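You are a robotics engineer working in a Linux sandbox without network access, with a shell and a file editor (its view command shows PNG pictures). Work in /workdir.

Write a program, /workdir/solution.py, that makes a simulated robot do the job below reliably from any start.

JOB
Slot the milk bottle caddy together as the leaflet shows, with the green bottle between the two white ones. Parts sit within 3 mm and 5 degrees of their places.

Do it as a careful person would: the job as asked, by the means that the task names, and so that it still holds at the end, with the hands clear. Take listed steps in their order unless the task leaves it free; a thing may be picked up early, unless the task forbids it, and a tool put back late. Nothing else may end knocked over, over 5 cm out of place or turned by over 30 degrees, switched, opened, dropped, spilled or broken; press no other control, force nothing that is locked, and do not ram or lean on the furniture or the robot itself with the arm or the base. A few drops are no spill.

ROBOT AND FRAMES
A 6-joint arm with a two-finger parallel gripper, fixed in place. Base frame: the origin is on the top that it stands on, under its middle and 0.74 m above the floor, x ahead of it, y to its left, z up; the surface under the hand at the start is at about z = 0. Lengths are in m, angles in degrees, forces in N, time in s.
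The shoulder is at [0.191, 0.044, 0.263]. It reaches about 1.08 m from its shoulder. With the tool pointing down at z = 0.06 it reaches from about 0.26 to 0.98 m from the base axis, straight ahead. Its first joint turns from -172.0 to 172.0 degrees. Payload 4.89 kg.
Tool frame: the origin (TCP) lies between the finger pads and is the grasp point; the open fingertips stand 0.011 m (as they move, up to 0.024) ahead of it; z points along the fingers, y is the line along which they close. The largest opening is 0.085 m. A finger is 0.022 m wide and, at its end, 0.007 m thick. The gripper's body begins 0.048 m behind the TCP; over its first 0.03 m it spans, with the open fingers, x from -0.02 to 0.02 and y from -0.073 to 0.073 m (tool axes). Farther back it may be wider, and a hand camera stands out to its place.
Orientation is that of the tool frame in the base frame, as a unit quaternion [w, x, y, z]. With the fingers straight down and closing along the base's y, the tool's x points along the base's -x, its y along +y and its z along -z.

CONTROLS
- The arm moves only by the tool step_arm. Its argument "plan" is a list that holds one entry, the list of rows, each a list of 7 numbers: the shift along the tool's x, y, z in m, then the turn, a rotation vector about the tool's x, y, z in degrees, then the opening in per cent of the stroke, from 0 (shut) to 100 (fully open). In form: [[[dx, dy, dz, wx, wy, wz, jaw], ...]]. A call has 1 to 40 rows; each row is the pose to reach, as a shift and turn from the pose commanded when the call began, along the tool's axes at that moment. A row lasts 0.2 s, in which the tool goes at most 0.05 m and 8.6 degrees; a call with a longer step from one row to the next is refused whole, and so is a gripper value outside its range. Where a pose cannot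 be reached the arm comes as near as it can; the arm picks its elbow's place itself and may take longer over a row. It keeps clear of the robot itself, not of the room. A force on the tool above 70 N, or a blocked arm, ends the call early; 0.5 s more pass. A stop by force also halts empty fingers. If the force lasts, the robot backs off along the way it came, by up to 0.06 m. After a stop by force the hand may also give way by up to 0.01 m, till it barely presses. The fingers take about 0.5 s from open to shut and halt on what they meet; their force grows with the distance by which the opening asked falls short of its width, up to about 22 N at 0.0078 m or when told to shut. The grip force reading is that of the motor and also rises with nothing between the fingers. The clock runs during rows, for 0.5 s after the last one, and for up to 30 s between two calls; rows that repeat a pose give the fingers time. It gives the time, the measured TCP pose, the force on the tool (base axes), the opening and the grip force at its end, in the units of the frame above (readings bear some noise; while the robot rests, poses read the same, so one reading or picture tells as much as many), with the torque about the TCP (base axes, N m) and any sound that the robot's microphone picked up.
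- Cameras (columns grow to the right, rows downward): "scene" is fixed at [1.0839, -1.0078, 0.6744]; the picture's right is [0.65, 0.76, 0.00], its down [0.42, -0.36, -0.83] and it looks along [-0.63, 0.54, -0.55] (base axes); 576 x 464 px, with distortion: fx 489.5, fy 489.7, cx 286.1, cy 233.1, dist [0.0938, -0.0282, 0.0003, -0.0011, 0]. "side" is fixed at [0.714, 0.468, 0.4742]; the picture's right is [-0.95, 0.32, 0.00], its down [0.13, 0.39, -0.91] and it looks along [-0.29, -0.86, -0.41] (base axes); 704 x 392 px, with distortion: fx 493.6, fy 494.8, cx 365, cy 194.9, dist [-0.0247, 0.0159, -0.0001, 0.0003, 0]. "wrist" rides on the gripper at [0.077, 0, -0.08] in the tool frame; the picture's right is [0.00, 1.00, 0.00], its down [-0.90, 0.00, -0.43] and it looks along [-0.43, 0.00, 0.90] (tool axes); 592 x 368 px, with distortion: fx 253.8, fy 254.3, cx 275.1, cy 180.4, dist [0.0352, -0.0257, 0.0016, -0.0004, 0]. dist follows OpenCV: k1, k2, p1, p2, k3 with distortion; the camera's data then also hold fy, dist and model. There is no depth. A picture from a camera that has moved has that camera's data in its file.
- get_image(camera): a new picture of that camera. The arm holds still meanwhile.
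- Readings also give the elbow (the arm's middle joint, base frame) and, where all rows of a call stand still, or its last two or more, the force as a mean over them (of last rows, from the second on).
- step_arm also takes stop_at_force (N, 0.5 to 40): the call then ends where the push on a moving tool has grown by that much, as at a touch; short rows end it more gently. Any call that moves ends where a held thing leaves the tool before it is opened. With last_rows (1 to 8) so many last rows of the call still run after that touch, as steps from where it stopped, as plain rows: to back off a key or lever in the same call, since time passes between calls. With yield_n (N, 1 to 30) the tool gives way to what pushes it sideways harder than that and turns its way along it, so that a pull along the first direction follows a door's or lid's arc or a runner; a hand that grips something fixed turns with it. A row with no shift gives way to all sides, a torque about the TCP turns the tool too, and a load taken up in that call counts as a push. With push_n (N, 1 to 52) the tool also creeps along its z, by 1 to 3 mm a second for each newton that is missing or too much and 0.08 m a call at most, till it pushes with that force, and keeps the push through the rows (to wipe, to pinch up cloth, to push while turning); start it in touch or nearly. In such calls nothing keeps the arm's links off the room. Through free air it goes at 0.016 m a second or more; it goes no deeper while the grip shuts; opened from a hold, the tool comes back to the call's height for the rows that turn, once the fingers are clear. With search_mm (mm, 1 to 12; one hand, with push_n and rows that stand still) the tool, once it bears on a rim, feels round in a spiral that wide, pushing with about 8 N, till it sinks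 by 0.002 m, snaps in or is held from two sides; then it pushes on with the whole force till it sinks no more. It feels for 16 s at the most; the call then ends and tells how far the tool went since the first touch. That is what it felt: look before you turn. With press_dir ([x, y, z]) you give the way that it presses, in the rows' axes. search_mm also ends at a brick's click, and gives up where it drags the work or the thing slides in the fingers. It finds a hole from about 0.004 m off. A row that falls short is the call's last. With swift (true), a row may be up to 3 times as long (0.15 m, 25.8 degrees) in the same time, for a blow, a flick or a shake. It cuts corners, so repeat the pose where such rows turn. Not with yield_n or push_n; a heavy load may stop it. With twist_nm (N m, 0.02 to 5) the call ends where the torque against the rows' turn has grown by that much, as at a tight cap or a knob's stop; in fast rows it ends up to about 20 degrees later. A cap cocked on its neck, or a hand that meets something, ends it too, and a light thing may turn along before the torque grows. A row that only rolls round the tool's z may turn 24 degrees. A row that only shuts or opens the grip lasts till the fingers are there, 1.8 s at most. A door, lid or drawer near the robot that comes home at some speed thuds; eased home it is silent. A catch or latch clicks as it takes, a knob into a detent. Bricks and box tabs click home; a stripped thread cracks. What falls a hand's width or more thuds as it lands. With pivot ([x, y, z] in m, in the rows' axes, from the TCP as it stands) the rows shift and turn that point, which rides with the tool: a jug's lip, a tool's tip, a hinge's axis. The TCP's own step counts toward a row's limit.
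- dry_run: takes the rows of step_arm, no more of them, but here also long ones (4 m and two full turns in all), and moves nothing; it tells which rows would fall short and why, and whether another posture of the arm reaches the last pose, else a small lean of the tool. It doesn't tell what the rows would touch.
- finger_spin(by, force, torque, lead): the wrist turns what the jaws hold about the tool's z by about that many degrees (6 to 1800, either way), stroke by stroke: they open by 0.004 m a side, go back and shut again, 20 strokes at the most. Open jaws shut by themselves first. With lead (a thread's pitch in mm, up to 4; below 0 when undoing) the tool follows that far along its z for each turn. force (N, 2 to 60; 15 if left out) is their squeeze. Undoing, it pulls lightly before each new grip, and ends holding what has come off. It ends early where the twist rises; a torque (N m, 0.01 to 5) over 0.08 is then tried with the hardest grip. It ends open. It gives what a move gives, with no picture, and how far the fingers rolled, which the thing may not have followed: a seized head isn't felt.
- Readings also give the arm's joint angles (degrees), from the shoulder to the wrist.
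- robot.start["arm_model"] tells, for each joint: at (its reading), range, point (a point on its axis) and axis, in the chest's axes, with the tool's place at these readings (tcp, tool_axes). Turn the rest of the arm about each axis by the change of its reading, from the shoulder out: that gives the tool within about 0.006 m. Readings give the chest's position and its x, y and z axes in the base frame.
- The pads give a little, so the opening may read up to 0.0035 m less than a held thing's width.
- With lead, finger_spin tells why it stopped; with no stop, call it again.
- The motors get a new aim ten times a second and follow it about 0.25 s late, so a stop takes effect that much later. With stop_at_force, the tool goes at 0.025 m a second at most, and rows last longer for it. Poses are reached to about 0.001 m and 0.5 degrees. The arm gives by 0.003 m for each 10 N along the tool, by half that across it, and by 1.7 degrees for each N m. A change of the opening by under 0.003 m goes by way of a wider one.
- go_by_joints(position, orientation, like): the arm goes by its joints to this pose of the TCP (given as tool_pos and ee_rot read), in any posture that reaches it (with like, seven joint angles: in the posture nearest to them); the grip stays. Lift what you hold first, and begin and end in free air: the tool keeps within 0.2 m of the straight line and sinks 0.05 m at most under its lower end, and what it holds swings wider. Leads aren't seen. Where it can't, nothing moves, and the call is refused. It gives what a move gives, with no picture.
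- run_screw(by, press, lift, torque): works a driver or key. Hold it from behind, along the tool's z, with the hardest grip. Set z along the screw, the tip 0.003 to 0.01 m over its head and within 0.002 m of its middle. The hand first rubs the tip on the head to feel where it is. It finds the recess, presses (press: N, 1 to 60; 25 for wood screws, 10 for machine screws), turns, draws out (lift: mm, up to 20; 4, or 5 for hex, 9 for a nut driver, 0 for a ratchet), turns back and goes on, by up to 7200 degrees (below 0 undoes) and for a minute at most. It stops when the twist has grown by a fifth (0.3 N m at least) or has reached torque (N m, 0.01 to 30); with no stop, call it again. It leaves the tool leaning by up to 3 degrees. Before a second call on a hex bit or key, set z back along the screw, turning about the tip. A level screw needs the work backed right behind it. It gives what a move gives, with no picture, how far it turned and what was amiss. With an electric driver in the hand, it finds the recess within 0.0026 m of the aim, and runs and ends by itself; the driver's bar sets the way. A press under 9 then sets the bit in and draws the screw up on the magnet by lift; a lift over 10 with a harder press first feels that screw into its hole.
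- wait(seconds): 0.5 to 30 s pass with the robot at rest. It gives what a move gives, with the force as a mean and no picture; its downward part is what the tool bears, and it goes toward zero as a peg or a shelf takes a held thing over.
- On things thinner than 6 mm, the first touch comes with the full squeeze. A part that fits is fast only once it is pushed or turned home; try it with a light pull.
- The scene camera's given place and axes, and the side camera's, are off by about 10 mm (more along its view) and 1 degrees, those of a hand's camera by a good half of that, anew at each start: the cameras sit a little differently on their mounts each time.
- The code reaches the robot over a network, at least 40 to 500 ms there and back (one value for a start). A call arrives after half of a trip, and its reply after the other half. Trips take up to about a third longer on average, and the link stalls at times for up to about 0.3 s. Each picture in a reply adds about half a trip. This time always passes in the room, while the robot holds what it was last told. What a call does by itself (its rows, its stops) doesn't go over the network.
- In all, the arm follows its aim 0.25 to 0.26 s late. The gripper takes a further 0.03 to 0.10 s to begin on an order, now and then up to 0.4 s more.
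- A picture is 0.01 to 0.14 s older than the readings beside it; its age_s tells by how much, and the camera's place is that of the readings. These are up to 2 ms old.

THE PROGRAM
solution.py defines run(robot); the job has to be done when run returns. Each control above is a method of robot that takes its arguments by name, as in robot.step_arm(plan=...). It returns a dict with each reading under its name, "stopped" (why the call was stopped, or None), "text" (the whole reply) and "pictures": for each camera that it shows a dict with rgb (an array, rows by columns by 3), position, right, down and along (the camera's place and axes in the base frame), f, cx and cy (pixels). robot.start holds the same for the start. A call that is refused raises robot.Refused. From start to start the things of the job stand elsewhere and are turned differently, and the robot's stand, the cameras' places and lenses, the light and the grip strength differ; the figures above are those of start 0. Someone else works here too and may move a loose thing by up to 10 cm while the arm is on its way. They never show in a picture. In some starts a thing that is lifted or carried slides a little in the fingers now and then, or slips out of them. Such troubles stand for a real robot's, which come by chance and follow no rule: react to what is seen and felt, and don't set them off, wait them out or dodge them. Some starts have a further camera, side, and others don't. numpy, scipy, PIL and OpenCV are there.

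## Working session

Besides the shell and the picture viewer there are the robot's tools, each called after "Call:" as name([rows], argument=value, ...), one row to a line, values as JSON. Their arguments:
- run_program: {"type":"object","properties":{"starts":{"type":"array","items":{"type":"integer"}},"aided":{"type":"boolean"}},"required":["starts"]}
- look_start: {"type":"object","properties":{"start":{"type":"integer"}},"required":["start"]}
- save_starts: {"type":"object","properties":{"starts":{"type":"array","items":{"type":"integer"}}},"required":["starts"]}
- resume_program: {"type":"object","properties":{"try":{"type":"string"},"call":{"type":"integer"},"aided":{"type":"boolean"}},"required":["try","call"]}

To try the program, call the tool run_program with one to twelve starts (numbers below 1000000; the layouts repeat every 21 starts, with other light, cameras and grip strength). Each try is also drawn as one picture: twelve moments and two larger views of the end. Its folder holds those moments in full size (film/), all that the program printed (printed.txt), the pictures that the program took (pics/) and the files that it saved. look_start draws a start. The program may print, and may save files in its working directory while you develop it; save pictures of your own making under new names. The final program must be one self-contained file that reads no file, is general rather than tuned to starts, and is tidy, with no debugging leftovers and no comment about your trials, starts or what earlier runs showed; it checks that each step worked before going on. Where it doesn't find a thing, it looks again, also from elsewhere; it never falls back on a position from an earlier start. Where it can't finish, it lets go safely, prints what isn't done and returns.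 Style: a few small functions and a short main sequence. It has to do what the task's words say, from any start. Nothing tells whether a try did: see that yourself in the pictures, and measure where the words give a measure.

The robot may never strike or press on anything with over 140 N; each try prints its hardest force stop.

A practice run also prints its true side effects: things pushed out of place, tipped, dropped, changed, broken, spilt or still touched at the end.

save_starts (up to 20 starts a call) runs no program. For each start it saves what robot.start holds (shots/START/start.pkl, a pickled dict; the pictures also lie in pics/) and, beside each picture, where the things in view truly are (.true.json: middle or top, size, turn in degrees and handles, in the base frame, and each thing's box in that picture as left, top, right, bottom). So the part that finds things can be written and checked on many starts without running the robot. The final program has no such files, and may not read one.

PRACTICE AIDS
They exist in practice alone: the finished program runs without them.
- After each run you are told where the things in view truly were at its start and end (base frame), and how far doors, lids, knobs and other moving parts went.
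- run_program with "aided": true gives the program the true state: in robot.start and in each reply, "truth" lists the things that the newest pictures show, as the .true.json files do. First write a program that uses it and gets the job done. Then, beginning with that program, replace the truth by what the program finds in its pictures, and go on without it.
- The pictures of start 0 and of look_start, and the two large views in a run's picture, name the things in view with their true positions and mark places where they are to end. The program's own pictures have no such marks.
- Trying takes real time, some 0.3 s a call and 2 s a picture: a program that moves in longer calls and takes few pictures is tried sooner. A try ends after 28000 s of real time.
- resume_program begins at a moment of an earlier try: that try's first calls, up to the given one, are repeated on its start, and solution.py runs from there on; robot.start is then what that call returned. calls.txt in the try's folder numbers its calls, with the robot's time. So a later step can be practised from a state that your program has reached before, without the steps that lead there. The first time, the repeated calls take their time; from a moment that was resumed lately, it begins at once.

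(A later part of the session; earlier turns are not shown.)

```bash
cd /workdir; cat src/e_ways.py src/f_hand.py
```

```text
# ---------------------------------------------------------------- ways for the arm

SHOULDER = np.array([0.06, 0, 0.263])
STAND = Part('stand', np.eye(4))
HUBS = [(0.45, -0.25, 0.32), (0.45, -0.45, 0.28), (0.36, -0.58, 0.32)]  # where the arm turns the hand with ease
Grasp = namedtuple('Grasp', 'T width cost')
Way = namedtuple('Way', 'cost grasp stage')


class Trouble(Exception):
    """A step went wrong and may be tried again."""


class NoWay(Trouble):
    """The arm cannot get to a pose."""


class Stuck(Exception):
    """The job cannot be finished."""


def tool(yaw, lean):
    """The fingers pointing down; a positive lean raises the camera's side."""
    return turn('z', yaw) @ turn('y', 180 + lean)


def away(T):
    """The way that the open hand leaves a part: as near to upward as the pads allow."""
    closing = T[:3, 1]
    return -T[:3, 2] if abs(closing[2]) > 0.9 else unit(UP - closing[2] * closing)


def backed(T, distance):
    return pose(away(T) * distance / 1000) @ T


def sight(target, R, distance):
    """The tool's pose, turned about as R is, that shows a point in the middle of the camera's free view."""
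    return pose(target) @ R @ pose((0, 0, -distance)) @ turn('y', 10) @ pose(-MOUNT[:3, 3])


def arm(T):
    """Wrist and forearm as balls, the hand's heading unwound, and the margin to the joints' limits."""
    z = T[:3, 2]
    wrist = T[:3, 3] - 0.242 * z - SHOULDER
    first = np.arctan2(wrist[1], wrist[0]) - np.arcsin(min(1, 0.134 / np.hypot(*wrist[:2])))
    across = np.array([-np.sin(first), np.cos(first), 0])
    back = unit(np.cross(across, z))
    bend = wrist + 0.1 * back
    fore = bend - 0.127 * across
    reach = length(fore)
    along = (0.425 ** 2 - 0.392 ** 2 + reach ** 2) / (2 * reach)
    elbow = (along * fore + np.sqrt(max(0, 0.425 ** 2 - along ** 2)) * np.cross(fore, across)) / reach
    links = np.vstack([np.linspace(wrist - 0.015 * back, bend + 0.015 * back, 4),
                       np.linspace(bend, fore - 0.02 * across, 4), np.linspace(fore, elbow, 8)]) + SHOULDER
    last = -np.degrees(np.arctan2(back @ T[:3, 1], back @ T[:3, 0]))
    rough = np.degrees(first) - last
    heading = rough + (np.degrees(np.arctan2(-T[0, 1] - T[1, 0], T[1, 1] - T[0, 0])) - rough + 180) % 360 - 180
    upper = np.linspace(SHOULDER, SHOULDER + elbow, 8) + 0.138 * across
    camera = apply(T, MOUNT[:3, 3])
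    apart = min(length(upper - T[:3, 3]).min() - 0.16, length(upper - camera).min() - 0.11, reach - 0.165)
    margin = min((173 - abs(last)) / 10, (0.816 - reach) / 0.018, (0.94 - abs(across @ z)) / 0.1, apart / 0.04)
    return np.c_[links, np.full(len(links), 0.043)], heading, margin


def slack(poses, gap, parts, held=None, gripping=False):
    """For each pose, the clearance as a share of what is wanted: 1 is ample, 0 touches."""
    hand, balls, margins = hand_balls(round(max(gap, 0), 3)), [], []
    finger = (hand[:, 3] < 0.0085) & gripping
    if held:
        hand = np.vstack([hand, moved(held.T, part_balls(held.kind))])
        finger = np.r_[finger, np.zeros(len(hand) - len(finger), bool)]
    for T in poses:
        links, _, margin = arm(T)
        balls.append(np.vstack([moved(T, hand) + np.outer(finger, (0, 0, 0.003, 0)), links]))
        margins.append(margin)
    wanted = np.r_[np.where(finger, 0.004, 0.015), np.full(len(links), 0.04)]
    return np.minimum(margins, (room(np.vstack(balls), parts + [STAND]).reshape(len(poses), -1) / wanted).min(1))


def blend(A, B):
    """The poses from A (0) to B (1), turning the way that the last joint can, and the angle between them."""
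    a, b = arm(A)[1], arm(B)[1]
    start, end = turn('z', -a) @ pose(R=A[:3, :3]), turn('z', -b) @ pose(R=B[:3, :3])
    tilt = np.r_[0, 0, 0, rotvec(inv(start) @ end)]

    def at(s):
        return pose(A[:3, 3] + s * (B - A)[:3, 3]) @ turn('z', a + s * (b - a)) @ start @ twist(s * tilt)
    return at, abs(b - a) + np.degrees(length(tilt))


def between(A, B, step, degrees):
    at, angle = blend(A, B)
    count = int(max(length((B - A)[:3, 3]) / step, angle / degrees)) + 1
    return [at((i + 1) / count) for i in range(count)]


def fragile(part):
    """Whether a part is to be carried as low as can be."""
    return part is not None and part.kind == 'bottle'


def waypoints(A, B):
    """Poses by way of which the tool might go from A to B."""
    at, rng, low = blend(A, B)[0], np.random.default_rng(0), min(A[2, 3], B[2, 3])
    poses = [mm(z=z) @ T for T in (A, B) for z in (25, 60, 110, 170)]
    poses += [pose(hub, T[:3, :3]) for T in (A, B) for hub in HUBS]
    poses += [pose((*T[:2, 3], low), T[:3, :3]) for T in map(at, np.linspace(0.2, 1, 9))]
    for s, r, inward, up in rng.uniform((0, -0.3, -0.08, 0), (1, 1.3, 0.2, 0.2), (60, 4)):
        p = at(s)[:3, 3]
        poses.append(pose(p - inward * unit(p * (1, 1, 0)) + (0, 0, up), at(np.clip(r, 0, 1))[:3, :3]))
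    return poses


def route(A, B, gap, parts, held):
    """The corners of a short way from A to B that keeps clear of the parts."""
    corners = waypoints(A, B)
    corners = [A, B] + [T for T, s in zip(corners, slack(corners, gap, parts, held)) if s > 0.5]
    first, last = slack([A, B], gap, parts, held)
    least = min(0.15, first - 0.02, max(0, last - 0.02))
    places = np.array([np.r_[T[:3, 3], 0.003 * arm(T)[1], 0.17 * T[:3, 2]] for T in corners])
    cost, checked = length(places[:, None] - places) + 0.05, set()
    if fragile(held):
        height = places[:, 2] - places[:, 2].min()
        cost += 8 * (height[:, None] + height) * length(places[:, None, :2] - places[:, :2])
    for _ in range(400):
        total, before = dijkstra(cost, indices=0, return_predecessors=True)
        way = [1]
        while way[0]:
            way.insert(0, before[way[0]])
        legs = set(zip(way, way[1:])) - checked
        if not legs:
            break
        for i, j in legs:
            s = slack(between(corners[i], corners[j], 0.015, 4), gap, parts, held)
            cost[i, j] += 0.5 * (np.maximum(1 - s, 0) ** 2).sum() + 1000 * (s.min() < least)
        checked |= legs
    if legs or total[1] > 1000:
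        raise NoWay('the arm has no clear way')
    return [corners[i] for i in way[1:]]


@lru_cache(None)
def grasps(kind):
    """The ways to hold a part, with the tool's pose in the part's frame."""
    def grasp(tips, yaw, lean, width, cost, past=0):
        return Grasp(tips @ tool(yaw, lean) @ mm(z=past - 1000 * tip(width / 1000)), width / 1000, cost)

    def flatwise(x, z, thickness, lean):
        """Places for the fingertips, coming at either face, that keep just off what the part lies on."""
        y = 1.5 - thickness / 2 + 11 * np.sin(np.radians(abs(lean) % 90))
        return [turn('z', face) @ mm(x, y, z) @ turn('x', -90) for face in (0, 180)]

    if kind == 'board':
        return [grasp(tips, -90, lean, 36, abs(lean) / 500)
                for lean in (0, -20, 15, 45, 90, -35, 7) for tips in flatwise(0, 113, 12, lean)]
    if kind == 'bottle':
        return [grasp(mm(z=z), yaw, lean, width, abs(lean) / 150, past=10) for yaw in range(0, 360, 15)
                for z, width, leans in ((93.5, 35, (0, 15, 30, 45, 60, 90, -45)), (46, 50, (45, 60, 90, -45, -60)))
                for lean in leans]
    thickness, height, depths = (8, 40, (7, 20)) if kind == 'rail' else (12, 22, (3.5, 9))
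    return [g for x, yaw in product((0, -25, 25), (0, 180)) for g in (
        *(grasp(mm(x, 0, z + lean / 5), yaw, lean, thickness, (abs(x) + abs(lean - 12)) / 75 + z / 40)
          for lean in (12, 0, 25, 40) for z in depths),
        *(grasp(tips, yaw, lean, height, (abs(x) + abs(lean)) / 75)
          for lean in (0, 12, -12) for tips in flatwise(x, height / 2, thickness, lean)))]


def swings(part, T):
    """Whether a part is heavy enough, and held far enough from its middle, to swing when the tool lifts it."""
    return part.kind == 'bottle' and length((T[:3, 3] - part.middle)[:2]) > 0.035


class Planner:
    """Rates ways to move a part among the other things, shunning poses of the tool that have failed."""

    def __init__(self, part, others, failed):
        self.part, self.others, self.failed, self.rated = part, others, failed, {}

    def strain(self, place, grasp):
        """0 where the hand is at ease holding the part in this pose and leaving it; infinite where it has no room."""
        T = place @ grasp.T
        key = (T.round(4) + 0.0).tobytes()
        if key not in self.rated:
            tilt, roll = T[2, 2], abs(T[2, 1])
            usable = tilt < 0.1 and (roll < 0.5 or place[2, 2] < 0.5)
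            ease = slack([T, backed(T, 40)], grasp.width + 0.016, self.others, gripping=True).min() if usable else 0
            failures = sum(length((T - F)[:3, 3]) < 0.015 and length(rotvec(inv(F) @ T)) < 0.15 for F in self.failed)
            awkward = 2.5 * ramp(tilt, -0.68, -0.3) + roll + 3 * swings(self.part.at(place), T) + 0.7 * failures
            self.rated[key] = max(0, 1 / ease - 1) + awkward if ease > 0.05 else np.inf
        return self.rated[key]

    def best_goal(self, grasp, goals, hand):
        """The best goal for the part in this grasp, from this pose of the hand."""
        costs = [self.strain(T, grasp) + abs(arm(T @ grasp.T)[1] - arm(hand)[1]) / 2000 for T in goals]
        if min(costs) == np.inf:
            raise NoWay(f'the hand has no room to put the {self.part.kind} down')
        return goals[np.argmin(costs)]

    def best_drag(self, random):
        """The tool's pose with its shut fingers on top of the part, and a shift that gives the part more room."""
        part, balls = self.part, self.part.balls

        def openness(shift):
            X = np.vstack([apply(pose(share * shift[:3, 3]), balls[:, :3]) for share in (0.3, 1)])
            gaps = np.min([p.distance(X) for p in self.others + [STAND]] + [TABLE[1] - 0.06 - X[:, 0]], axis=0)
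            return -np.exp(-gaps / 0.015).mean() + random.uniform(0, 0.02)

        shift = max((turn('z', a) @ mm(45) @ turn('z', -a) for a in range(0, 360, 30)), key=openness)
        near = balls[np.argsort(length(balls[:, :3] - part.middle))[:5]]
        poses = [pose(ball[:3] + ball[3] * UP) @ tool(yaw, lean) @ pose((0, 0, -tip(0)))
                 for lean in (0, 20, 40) for ball in near for yaw in range(0, 360, 30)]
        ease = np.minimum(slack(poses, 0, self.others), slack([shift @ T for T in poses], 0, self.others))
        if ease.max() < 0.1:
            raise Stuck(f'the hand cannot get at the {part.colour} {part.kind}')
        return poses[np.minimum(ease, 0.5).argmax()], shift

    def way(self, goals, stages):
        """The cost of the best way to a goal, its first grasp, and its first stage if it has one."""
        holds, poses = grasps(self.part.kind), [self.part.T] + goals + [T for _, T in stages]
        strain = np.array([[self.strain(T, grasp) for grasp in holds] for T in poses])
        moves = strain[:, None] + strain + [grasp.cost + 1 for grasp in holds]
        if self.part.kind == 'bottle':
            moves[[self.part.at(T).lying for T in poses], 1:1 + len(goals)] = np.inf
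        extra = [0] * (1 + len(goals)) + [cost for cost, _ in stages]
        total, before = dijkstra(moves.min(-1) + extra, indices=0, return_predecessors=True)
        first = last = 1 + total[1:1 + len(goals)].argmin()
        while before[first] > 0:
            first = before[first]
        return Way(total[last], holds[moves[0, first].argmin()], poses[first] if first > len(goals) else None)


# ---------------------------------------------------------------- the hand

class Hand:
    def __init__(self, robot):
        self.robot, self.reply, self.opening = robot, robot.start, 0.085
        self.bias, self.fix, self.white = np.eye(4), np.eye(4), None

    @property
    def T(self):
        w, x, y, z = self.reply['ee_rot']
        return pose(self.reply['tool_pos'], Rotation.from_quat([x, y, z, w]).as_matrix()) @ self.bias

    @property
    def gap(self):
        return self.reply['finger_gap']

    def look(self):
        """A new view. The camera's given place also corrects the reading of the tool's pose."""
        view = View(self.robot.get_image(camera='wrist')['pictures']['wrist'], self.gap, self.fix, self.white)
        self.bias = self.bias @ inv(self.T) @ view.given @ inv(MOUNT)
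        return view

    def follow(self, path, **options):
        """Moves through the poses. Returns why it was stopped, if it was."""
        while path:
            steps = [inv(self.T) @ T for T in path[:40]]
            rows = [[*S[:3, 3].tolist(), *np.degrees(rotvec(S)).tolist(), self.opening / 0.00085] for S in steps]
            rows = list(takewhile(lambda row: length(row[3:6]) < 150, rows))
            self.reply, path = self.robot.step_arm(plan=[rows], **options), path[len(rows):]
            if self.reply['stopped']:
                return self.reply['stopped']
        return None

    def move(self, T, step=0.015):
        stopped = self.follow(between(self.T, T, step, 6))
        if stopped:
            raise Trouble(stopped)
        if length((T - self.T)[:3, 3]) > 0.01:
            raise NoWay('the arm fell short')

    def rise(self, height):
        self.move(mm(z=height) @ self.T, 0.008)

    def feel(self, shift, force):
        """Shifts slowly until something resists."""
        self.follow(between(self.T, shift @ self.T, 0.002, 1), stop_at_force=force)

    def over(self, T, up=UP):
        """How far (mm) the tool is above a pose."""
        return 1000 * (self.T - T)[:3, 3] @ up

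    def settle(self, T, points, up=UP):
        """Goes to a pose and trims it until these points, which ride with the tool, are right over their places."""
        self.move(T, 0.008)
        for tolerance in np.linspace(0.0004, 0.0008, 8):
            miss = (apply(T, points) - apply(self.T, points)) @ (np.eye(3) - np.outer(up, up))
            if length(miss).max() < tolerance:
                break
            self.move(T if length(miss - miss.mean(0)).max() > 0.0004 else pose(miss.mean(0)) @ self.T)

    def open(self, opening):
        self.opening = min(opening, 0.085)
        self.follow([self.T] * 2)

    def grips(self, grasp):
        return self.opening == 0 and abs(self.gap - grasp.width) < 0.004
```

```bash
cd /workdir; sed -n 1,290p src/g_job.py
```

```text
# ---------------------------------------------------------------- the job

# The leaflet's steps after the floor: the part, its colour and its seats on the floor.
STEPS = [('board', 'walnut', [mm(x, 0, 6) @ turn('z', 90) for x in (-99, 99)]),
         ('rail', 'white', [mm(0, y, 30) for y in (-33.5, 33.5)]),
         ('bottle', 'white', [mm(x, 0, 6) for x in (-60, 60)]),
         ('bottle', 'green', [mm(z=6)]),
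         ('handle', 'oak', [mm(z=127)])]
# Heights (mm) over its place at which a part is carried, is lined up, counts as in, and may be let go of to look;
# and the points that must line up.
Entry = namedtuple('Entry', 'hover lined_up seated caught points')
ENTRY = {'board': Entry(40, 16, 4, 7, [(-25, 0, 0), (25, 0, 0)]),
         'rail': Entry(90, 52, 9, 15, [(-99, 0, 20), (99, 0, 20)]),
         'bottle': Entry(85, 19, 5, 8, [(0, 0, 0)]),
         'handle': Entry(55, 34, 6, 12, [(-99, 0, 10), (99, 0, 10)]),
         'lying': Entry(35, 10, 4, 12, [(0, 0, 30)])}
NUDGES = [(0, 0), (0, 0), (1.3, 0), (-1.3, 0), (0, 1.3), (0, -1.3), (2.5, 0), (-2.5, 0), (0, 2.5), (0, -2.5)]
# Points on the table, with the yaw, lean and distance from which the survey looks at them.
SURVEY = [(0.34, -0.78, 35, 0, 0.42), (0.44, -0.68, 35, 0, 0.42), (0.2, -0.62, 0, 30, 0.5), (0.41, -0.48, 0, 0, 0.42),
          (0.2, -0.42, 0, 30, 0.5), (0.31, -0.28, 0, 0, 0.42), (0.42, -0.16, 0, 0, 0.42), (0.34, -0.02, 0, 0, 0.42)]
# How far (mm, degrees) things may be off: lying on the table, and sliding or swinging between the pads.
LEVEL = np.array([4, 4, 0.3, 0.03, 0.03, 2])
SHIFT = (3, 3, 2, 1, 1, 2)
SLIDE = {'board': (3, 0.4, 3, 0.5, 5, 0.5), 'bottle': (2, 0.4, 3, 1, 3, 0.01),
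         'rail': (1, 0.3, 7, 0.3, 0.5, 0.3), 'handle': (1, 0.3, 5, 0.3, 0.5, 0.3)}


def alike_poses(kind, T):
    return [T @ turn('z', yaw) for yaw in range(0, 360, 15 if kind == 'bottle' else 180)]


def misfit(part, T):
    """How far (m) a part is out of a pose, or of one just like it. Seeming a little too low does not count."""
    X = part_balls(part.kind)[:, :3]
    off = np.array([apply(part.T, X) - apply(U, X) for U in alike_poses(part.kind, T)])
    return length(off - np.clip(off, -0.003, 0) * UP).max(1).min()


def around(place):
    return place[0] - 0.2, place[0] + 0.2, place[1] - 0.2, place[1] + 0.2


def fall(part):
    """The shift that brings a part straight down to the table."""
    return pose(-UP * room(part.balls, []).min())


class Scene:
    """Keeps track of the things on the table and moves the hand among them."""

    def __init__(self, robot):
        self.hand, self.random = Hand(robot), np.random.default_rng(0)
        self.caddy, self.loose, self.holders, self.views = [], [], [], []
        # Until the leaflet is found, the hand keeps out of the whole back of the table.
        self.leaflets = [Part('leaflet', mm(280, y, 0) @ turn('z', 90) @ turn('x', -30)) for y in (-400, -700)]
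        self.held = self.grasp = self.taken_from = None
        self.spots, self.failed = [], []

    @property
    def floor(self):
        return self.caddy[0]

    def things(self, *but):
        return [p for p in self.caddy + self.loose + self.holders + self.leaflets if p not in but]

    def carried(self, T=np.eye(4)):
        """The held part with the tool at this pose."""
        return self.held and self.held.at(T @ inv(self.grasp.T))

    def check_grip(self):
        if self.held:
            self.held.T = self.hand.T @ inv(self.grasp.T)
            if not self.hand.grips(self.grasp):
                raise Trouble(f'the {self.held.kind} slipped out of the fingers')

    def move(self, T, step=0.015):
        self.hand.move(T, step)
        self.check_grip()

    def go(self, T):
        for corner in route(self.hand.T, T, self.hand.gap, self.things(self.held), self.carried()):
            self.move(corner, 0.015 if self.held else 0.03)

    def look(self):
        view = self.hand.look()
        self.check_grip()
        view.held = [self.carried(self.hand.T)] if self.held else []
        return view

    def look_from(self, poses):
        """A view from the first of these poses that has room."""
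        ease = slack(poses, self.hand.gap, self.things(self.held), self.carried())
        for best in np.argsort(-np.minimum(ease, 1), kind='stable')[:4]:
            with suppress(NoWay):
                self.go(poses[best])
                return self.look()
        raise NoWay('the camera cannot be brought into place')

    def tour(self, stations):
        """A view from each station that the arm can get to. A station is a choice of poses."""
        views = []
        for poses in stations:
            with suppress(NoWay):
                views.append(self.look_from(poses))
        if not views:
            raise NoWay('the camera cannot be brought into place')
        return views

    def look_around(self, place, yaws, distance):
        """Views of a place from several sides."""
        return self.tour([sight(place, tool(yaw + aside, lean), distance + farther)
                          for asides in ((0, 20, -20, 45, -45), (80, -80, 120, -120))
                          for farther in (0, 0.06) for aside in asides for lean in (20, 5, -15)] for yaw in yaws)

    def look_aside(self, part, hover):
        """A view from beside a pose of the tool, where most of a part shows past the hand and what it holds."""
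        lens, heading = self.views[-1], turn('z', arm(hover)[1])

        def shown(T):
            camera = T @ MOUNT @ self.hand.fix
            X = apply(part.T, visible_edges(part, camera[:3, 3])[0])
            u = lens.project(X, camera)
            blocking = self.things(part, self.held) + ([self.carried(T)] if self.held else [])
            hidden = np.any([p.hides(X, camera[:3, 3], 0) for p in blocking], axis=0)
            return (lens.shows(u) & (u[:, 1] < 200) & ~hidden).sum() / length(camera[:3, 3] - part.middle) ** 0.5

        def shown_from_near(T):
            way = (T - self.hand.T)[:3, 3]
            return shown(T) * np.exp(-(length(way) + 2 * way[2]) / 0.2)

        shifts, worth = product((-70, 0, 70), (-110, -60, 60, 110), (20, 70)), shown
        if fragile(self.held):
            shifts, worth = product(range(-60, 181, 60), range(-180, 181, 60), (-55, -20, 20)), shown_from_near
        poses = [heading @ mm(*shift) @ inv(heading) @ hover for shift in shifts]
        return self.look_from(sorted(poses, key=worth, reverse=True))

    def scan(self):
        """Looks over the whole table, a little differently each time."""
        self.go(pose((0, 0, max(0, 0.32 - self.hand.T[2, 3]))) @ self.hand.T)
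        stations = SURVEY + self.random.uniform(-1, 1, (len(SURVEY), 5)) * (0.02, 0.02, 15, 4, 0) * bool(self.views)
        self.views = self.tour([sight((x, y, 0), tool(yaw, lean + more), distance) for more in (0, 8, -8, -16)]
                               for x, y, yaw, lean, distance in stations[::1 if self.hand.T[1, 3] < -0.4 else -1])

    def note_leaflet(self):
        leaflet = find_leaflet(self.views)
        if leaflet:
            self.leaflets = [leaflet]

    def off_leaflet(self, part):
        """False for a guess that can only be the leaflet's print or its edge."""
        gaps = np.min([leaflet.distance(part.balls[:, :3]) for leaflet in self.leaflets], axis=0)
        share = 20 if part.colour == 'white' else 50
        return np.percentile(gaps, share) > 0.012 and (gaps - part.balls[:, 3]).min() > -0.01

    def measure_camera(self):
        """Finds the floor and measures the camera's place on it. False if the views do not agree."""
        self.scan()
        self.hand.white = table_colour(self.views)
        for view in self.views:
            view.adjust(self.hand.fix, self.hand.white)
        self.note_leaflet()
        near = []
        for _ in range(2):
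            guessed = resting(self.views, 'floor', 'walnut')
            self.caddy = confirmed(guessed, self.views, self.leaflets, (6, 6, 12, 0.1, 0.1, 2))[:1]
            if not self.caddy:
                return False
            self.floor.T[2, 3] = 0
            if not near:
                near = self.look_around(self.floor.middle, (60, -20, -100, -190), 0.26)
                self.views += near
            self.hand.fix = calibrate(self.floor, self.views, self.leaflets, self.hand.fix, self.hand.white)
            self.note_leaflet()
        return min(agreement([trace(view, self.floor, self.leaflets, 2)]) for view in near) > SEEN

    def survey(self):
        if not any(self.measure_camera() for _ in range(3)):
            raise Stuck("the caddy's floor was not found")
        missing = []
        for kind, colour, seats in STEPS:
            guessed = filter(self.off_leaflet, resting(self.views, kind, colour))
            found = confirmed(guessed, self.views, self.things())[:len(seats)]
            self.loose += found
            missing += [Part(kind, self.floor.T, colour) for _ in seats[len(found):]]
        for part in missing:
            self.loose.append(part.at(self.search(part)))
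        trays = confirmed(resting(self.views, 'tray', 'dark', supports=(0,))[:2], self.views, self.things(), LEVEL)
        self.holders = trays + [Part('blocks', p.T) for p in self.loose if p.kind == 'rail']
        self.spots = [p.middle * (1, 1, 0) + 0.003 * UP for p in self.loose if p.kind == 'board']

    def sweeps(self, place):
        """Ever wider looks for a thing: views of the area round its last place, then of the whole table."""
        yaws = self.random.uniform(-20, 20) + np.array([60, 0, -60])
        yield self.look_around(np.r_[place[:2], 0.03], yaws, 0.33), around(place)
        for _ in range(2):
            self.scan()
            yield self.views, TABLE

    def search(self, part, hints=()):
        """The pose of a part that may not be where it was thought to be."""
        for views, area in self.sweeps(part.middle):
            guessed = filter(self.off_leaflet, resting(views, part.kind, part.colour, area, (2, 18), fallen=True))
            found = confirmed([*map(part.at, hints), *guessed], views, self.things(part), (5, 5, 6, 5, 5, 3))
            if found:
                return found[0].T
        raise Stuck(f'a {part.colour} {part.kind} was not found')

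    def refit(self, part, views, spread):
        motion, score = fit([part], views, self.things(part), spread)
        if score > SEEN:
            part.T = motion @ part.T
        return score > SEEN

    def fit_caddy(self, views, spread, guess=np.eye(4)):
        """How well the floor and its end boards agree with the views, and their motion from a guessed one on."""
        caddy = [p.at(guess @ p.T) for p in self.caddy]
        frame, rest = caddy[:3], caddy[3:] + self.things(self.held, *self.caddy)
        motion, score = fit(frame, views, rest, spread)
        return score, motion @ guess

    def refit_caddy(self, views, spread=LEVEL, guess=np.eye(4)):
        score, motion = self.fit_caddy(views, spread, guess)
        for part in self.caddy if score > SEEN else []:
            part.T = motion @ part.T
        return score

    def find_caddy(self):
        """Looks whether the caddy has been moved, and where to."""
        floor = self.floor
        for views, _ in self.sweeps(floor.middle):
            guessed = [min(alike_poses('floor', p.T), key=lambda T: length(rotvec(inv(T) @ floor.T)))
                       for p in resting(views, 'floor', 'walnut', around(floor.middle), supports=(0,))]
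            motions = [T @ mm(x) @ inv(floor.T) for T in [floor.T] + guessed for x in (0, -60, 60)]
            best = max(motions, key=lambda motion: self.fit_caddy(views, 2 * LEVEL, motion)[0])
            if self.refit_caddy(views, 2 * LEVEL, best) > SEEN:
                return
        raise Stuck('the caddy was not found')

    def refit_held(self, view, spread, swings=(0,)):
        """Measures how the part sits between the pads, where it can slide, and swing by about these angles."""
        closing, up = self.hand.T[:3, 1], away(self.hand.T)
        frame = pose((self.hand.T @ mm(z=12))[:3, 3], np.array([np.cross(closing, up), closing, up]).T)
        view, best, start = copy(view), SEEN, self.held.T
        view.held = []
        for swing in swings:
            part = self.held.at(frame @ turn('y', swing) @ inv(frame) @ start)
            motion, score = fit([part], [view], self.things(self.held), spread, frame, reach=16)
            if score > best:
                best, self.held.T = score, motion @ part.T
        self.grasp = self.grasp._replace(T=inv(self.held.T) @ self.hand.T)

    def gone(self, part, views):
        """Whether the views should show a part and do not."""
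        others = self.things(part)
        return exposure(part, views, others) > 60 and fit([part], views, others, SHIFT)[1] < SEEN / 2

    def check_neighbours(self, part, views):
        for other in self.loose:
            if other is not part and length(other.middle - part.middle) < 0.2 and self.gone(other, views):
                before, other.T = other.T, self.search(other, [other.T])
                if misfit(other, before) > 0.01:
                    raise Trouble(f'a {other.kind} nearby has been moved')


class Job(Scene):
    """Moves the parts."""

    def stages(self, part, spare):
        """Poses in which a part may be put down to be taken in another grasp, with their costs."""
        floor, others = self.floor.T, self.things(part, self.floor)
        if part.kind == 'bottle':
            rests = [(0, T) for T in alike_poses('bottle', mm())]
            rests += [(1, mm(z=25) @ turn('z', yaw) @ FLAT @ mm(z=-50)) for yaw in range(0, 360, 30) if part.lying]
            return [(cost + length(spot - part.middle), pose(spot) @ T)
                    for spot in self.free_spots(part) for cost, T in rests]
        if part.kind != 'board':
            across = RESTS[part.kind][1][0] @ inv(MIDDLE[part.kind])
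            upright = [(0.5, T) for T in alike_poses('rail', floor @ mm(z=116)) if part.kind == 'rail']
            return upright + [(0, floor @ mm(10, 0, 152) @ turn('z', yaw) @ across) for yaw in (0, 180)]
        lying = [(abs(x) / 250, floor @ mm(x, 0, 24) @ turn('z', yaw) @ FLAT @ mm(z=-55))
                 for x in (0, -50, 50) for yaw in range(0, 360, 30)]
        return ([(cost, T) for cost, T in lying if room(part.at(T).balls, others).min() > 0.015]
                + [(0.5, T) for seat in spare for T in alike_poses('board', floor @ seat)])

    def free_spots(self, part):
        """The level places that the end boards have left, the roomiest first."""
        def width(spot):
            return min(p.distance(spot[None] + 0.03 * UP)[0] for p in self.things(part))
```

```bash
cd /workdir; sed -n 290,530p src/g_job.py; cat build.sh
```

```text
            return min(p.distance(spot[None] + 0.03 * UP)[0] for p in self.things(part))
        return sorted((spot for spot in self.spots if width(spot) > 0.04), key=width, reverse=True)

    def plan(self, part, seat, spare):
        goals = alike_poses(part.kind, self.floor.T @ seat)
        return Planner(part, self.things(part), self.failed).way(goals, self.stages(part, spare))

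    def approach(self, part, grasp):
        """Brings the open hand to a part and measures where the part and its neighbours are."""
        self.hand.open(grasp.width + 0.016)
        hover = backed(part.T @ grasp.T, 45)
        if hover[2, 2] < -0.3:
            views = [self.look_aside(part, hover), self.look_from([hover])]
        else:
            views = self.look_around(part.middle, (30, -30), 0.2)
        self.check_neighbours(part, views)
        if not self.refit(part, views, SHIFT) or agreement([trace(views[-1], part, self.things(part), 2)]) < 0.7 * SEEN:
            raise Trouble(f'the {part.kind} is not where it was')
        if length((hover - self.hand.T)[:3, 3]) > 0.01:
            self.go(hover)

    def pick(self, part, grasp):
        self.approach(part, grasp)
        hand, T = self.hand, part.T @ grasp.T
        hand.settle(backed(T, 22 if T[2, 2] < -0.3 else 42), np.array([(0, 0, 0.02)]), away(T))
        hand.feel(pose(away(T) * -hand.over(T, away(T)) / 1000), 4)
        if hand.over(T, away(T)) < 7:
            hand.open(0)
        if not hand.grips(grasp):
            raise Trouble(f'the fingers did not get round the {part.kind}')
        offset = inv(hand.T) @ T
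        centring = twist(np.r_[offset[:3, 3], rotvec(offset)] * (0, 1, 0, 1, 0, 1))
        self.held, self.grasp, self.taken_from = part, grasp._replace(T=inv(part.T) @ hand.T @ centring), part.T
        if swings(part, T):
            self.move(mm(z=90) @ hand.T, 0.008)
            self.refit_held(self.look(), SLIDE['bottle'], range(-60, 61, 6))
        else:
            self.refit_held(self.look(), (1.5, 0.3, 0.3, 0.2, 0.3, 0.3))
            self.move(mm(z=30) @ hand.T, 0.008)
        if length(hand.reply['wrist_torque']) > 0.25:
            raise Trouble(f'something came up with the {part.kind}')

    def hover_over(self, goals, height):
        """Carries the held part over the best of these poses on the floor, and checks where the floor is."""
        planner = Planner(self.held, self.things(self.held), self.failed)
        T = planner.best_goal(self.grasp, [self.floor.T @ S for S in goals], self.hand.T)
        goal, hover = inv(self.floor.T) @ T, mm(z=height) @ T @ self.grasp.T
        views = [self.look_aside(self.floor, hover)]
        if self.fit_caddy(views, LEVEL)[0] > SEEN / 2:
            views.append(self.look_from([hover]))
            self.refit_held(views[1], SLIDE[self.held.kind])
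        if len(views) < 2 or self.refit_caddy(views) < 0.7 * SEEN:
            raise Trouble('the caddy is not where it was')
        return goal

    def lower(self, goal, entry):
        """Lines the held part up and lowers it; where it lands on a rim, tries again a little aside."""
        hand, part = self.hand, self.held
        for attempt, nudge in enumerate(NUDGES):
            self.move(mm(z=entry.lined_up) @ self.floor.T @ goal @ self.grasp.T, 0.008)
            view = self.look()
            self.refit_held(view, SLIDE[part.kind])
            if self.refit_caddy([view], LEVEL / 4) < SEEN / 3:
                raise Trouble('the caddy is not where it was')
            T = self.floor.T @ mm(*nudge) @ goal @ self.grasp.T
            hand.settle(mm(z=entry.lined_up) @ T, apply(inv(self.grasp.T), np.divide(entry.points, 1000)))
            hand.feel(mm(z=-hand.over(T) - 7), 8)
            self.check_grip()
            if hand.over(T) < (entry.caught if attempt else entry.seated):
                return
            hand.rise(entry.lined_up - hand.over(T))
        self.failed.append(T)
        raise Trouble(f'the {part.kind} does not go in')

    def release(self):
        """Opens the hand and takes it clear."""
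        self.held = None
        self.hand.open(max(self.hand.gap + 0.012, self.hand.opening))
        with suppress(NoWay):
            self.hand.move(backed(self.hand.T, 45), 0.008)

    def place(self, part, goals):
        """Puts the held part into the best of these poses on the floor."""
        lying = abs(goals[0][2, 2]) < 0.5
        entry = ENTRY['lying' if lying else part.kind]
        goal = self.hover_over(goals, entry.hover)
        self.lower(goal, entry)
        part.T = self.floor.T @ goal
        self.release()
        if not lying:
            views = [self.look(), self.look_aside(part, self.hand.T)]
            self.refit_caddy(views)
            part.T = self.floor.T @ goal
            if not self.refit(part, views, (1.5, 1.5, 6, 2, 2, 1)):
                raise Trouble(f'the {part.kind} is not seen in its seat')

    def set_down(self, T):
        """Brings the held part to rest in this pose."""
        self.go(mm(z=35) @ T @ self.grasp.T)
        self.refit_held(self.look(), SLIDE[self.held.kind])
        self.hand.settle(mm(z=20) @ T @ self.grasp.T, np.zeros((1, 3)))
        self.hand.feel(mm(z=-30), 5)
        self.check_grip()

    def put_back(self, part):
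        """Brings the held part to rest where it came from, else on a free spot, else on what is below it."""
        spare = [pose(spot - part.middle * (1, 1, 0)) @ fall(part) @ part.T for spot in self.free_spots(part)]
        for T in [self.taken_from] + spare:
            with suppress(NoWay):
                self.set_down(T)
                return
        self.hand.feel(fall(part), 5)
        self.check_grip()

    def let_go(self):
        """Frees the hand safely. What it has lost is taken to have fallen straight down."""
        if self.held and self.hand.grips(self.grasp):
            self.put_back(self.held)
        elif self.held:
            self.held.T = fall(self.held) @ self.held.T
        self.release()

    def make_room(self):
        """Pushes the leaflet back a little while it rests on the floor or stands right against it."""
        leaflet = self.leaflets[0]
        back = unit(leaflet.T[:3, 1] * (1, 1, 0))
        corners = apply(self.floor.T, np.array(list(product((-0.12, 0.12), (-0.047, 0.047), (0.018,)))))
        overlap = apply(inv(leaflet.T), corners)[:, 1].max() / (leaflet.T[:3, 1] @ back)
        if len(self.leaflets) > 1 or overlap < -0.005:
            return
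        tips = apply(leaflet.T, np.array([0, 0, 0.06])) - 0.033 * back
        self.hand.open(0)
        self.go(pose(tips) @ tool(np.degrees(np.arctan2(back[1], back[0])), -20) @ pose((0, 0, -tip(0))))
        self.hand.feel(pose(back * (0.025 + min(overlap + 0.018, 0.048))), 12)
        self.hand.move(pose(0.04 * UP - 0.06 * back) @ self.hand.T)
        self.scan()
        self.note_leaflet()

    def drag(self, part):
        """Draws a fallen part into the open with the shut fingers."""
        views = self.look_around(part.middle, (30, -30), 0.25)
        self.check_neighbours(part, views)
        if not self.refit(part, views, SHIFT):
            raise Trouble(f'the {part.kind} is not where it was')
        T, shift = Planner(part, self.things(part), self.failed).best_drag(self.random)
        self.hand.open(0)
        self.go(mm(z=25) @ T)
        self.hand.feel(mm(z=-40), 5)
        start = self.hand.T
        self.hand.follow([start] * 3 + between(start, shift @ start, 0.004, 1), push_n=8,
                         press_dir=(-start[2, :3]).tolist())
        self.hand.rise(25)
        part.T, self.failed = shift @ part.T, []

    def transfer(self, part, seat, spare):
        """Makes the next move of a part on the way to its seat."""
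        way = self.plan(part, seat, spare)
        misses = sum(part.distance(T[None, :3, 3])[0] < 0.03 for T in self.failed)
        if part.middle[2] < 0.045 and (way.cost == np.inf or part.lying and misses > 2):
            self.drag(part)
            raise Trouble(f'the {part.kind} had to be drawn into the open')
        if way.cost == np.inf:
            raise Stuck(f'the hand has no room to move the {part.colour} {part.kind}')
        tried = part.T @ way.grasp.T
        try:
            self.pick(part, way.grasp)
            if way.stage is None:
                self.place(part, alike_poses(part.kind, seat))
            elif part.kind == 'bottle':
                self.set_down(way.stage)
                self.release()
            else:
                self.place(part, [inv(self.floor.T) @ way.stage])
        except Trouble:
            self.failed.append(tried)
            raise

    def assemble(self, kind, colour, seats):
        """Puts one part into the seat that is hardest to get at, and returns the seats that are left."""
        part = min((p for p in self.loose if (p.kind, p.colour) == (kind, colour)),
                   key=lambda p: length(p.middle - self.floor.middle))
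        seat = max(seats, key=lambda seat: self.plan(part, seat, [S for S in seats if S is not seat]).cost)
        spare, lost = [S for S in seats if S is not seat], False
        for _ in range(16):
            try:
                if lost:
                    self.let_go()
                    self.find_caddy()
                    part.T, lost = self.search(part, [before] + [self.floor.T @ S for S in seats]), False
                else:
                    before = part.T
                    self.transfer(part, seat, spare)
            except Trouble as why:
                print(f'Trying again: {why}.')
                lost = True
            if not lost and misfit(part, self.floor.T @ seat) < 0.0028:
                part.T = self.floor.T @ seat
                self.loose.remove(part)
                self.caddy.append(part)
                return spare
        raise Stuck(f'the {colour} {kind} did not go into its seat')

    def check(self):
        """Looks at the finished caddy from side after side until every part has been seen in its seat."""
        def seated(part):
            motion, score = fit([part], views, self.things(part), (1.5, 1.5, 4, 1, 1, 0.01))
            return score > SEEN and misfit(part.at(motion @ part.T), part.T) < 0.004

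        heading, unseen = np.degrees(rotvec(self.floor.T)[2]), self.caddy[1:]
        for sides in ((70, -110), (0, 180), (125, -55)):
            views = self.look_around(self.floor.T[:3, 3] + 0.07 * UP, heading + np.array(sides), 0.3)
            self.refit_caddy(views)
            unseen = [part for part in unseen if not seated(part)]
            if not unseen:
                return
        raise Stuck('not seen in its seat: ' + ', '.join(f'{p.colour} {p.kind}' for p in unseen))

    def give_up(self, why):
        for _ in range(3):
            with suppress(Trouble, self.hand.robot.Refused):
                self.let_go()
                break
        left = [f'{colour} {kind}' for kind, colour, seats in STEPS for _ in seats][len(self.caddy[1:]):]
        print(f'Not finished: {why}. Parts not put in:', ', '.join(left) or 'none')


def run(robot):
    job = Job(robot)
    try:
        job.survey()
        with suppress(NoWay):
            job.make_room()
        for kind, colour, seats in STEPS:
            while seats:
                seats = job.assemble(kind, colour, seats)
        job.check()
        print('The caddy is together.')
    except (Stuck, Trouble, robot.Refused) as why:
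        job.give_up(why)
#!/bin/sh
cd /workdir
cat src/[a-y]_*.py > solution.py
[ "$1" = dev ] && cat dev/tail.py >> solution.py
[ -n "$2" ] && sed "s/DROPLIST/'$2'.split()/" dev/drop.py >> solution.py
python3 -m py_compile solution.py && wc -l solution.py
```

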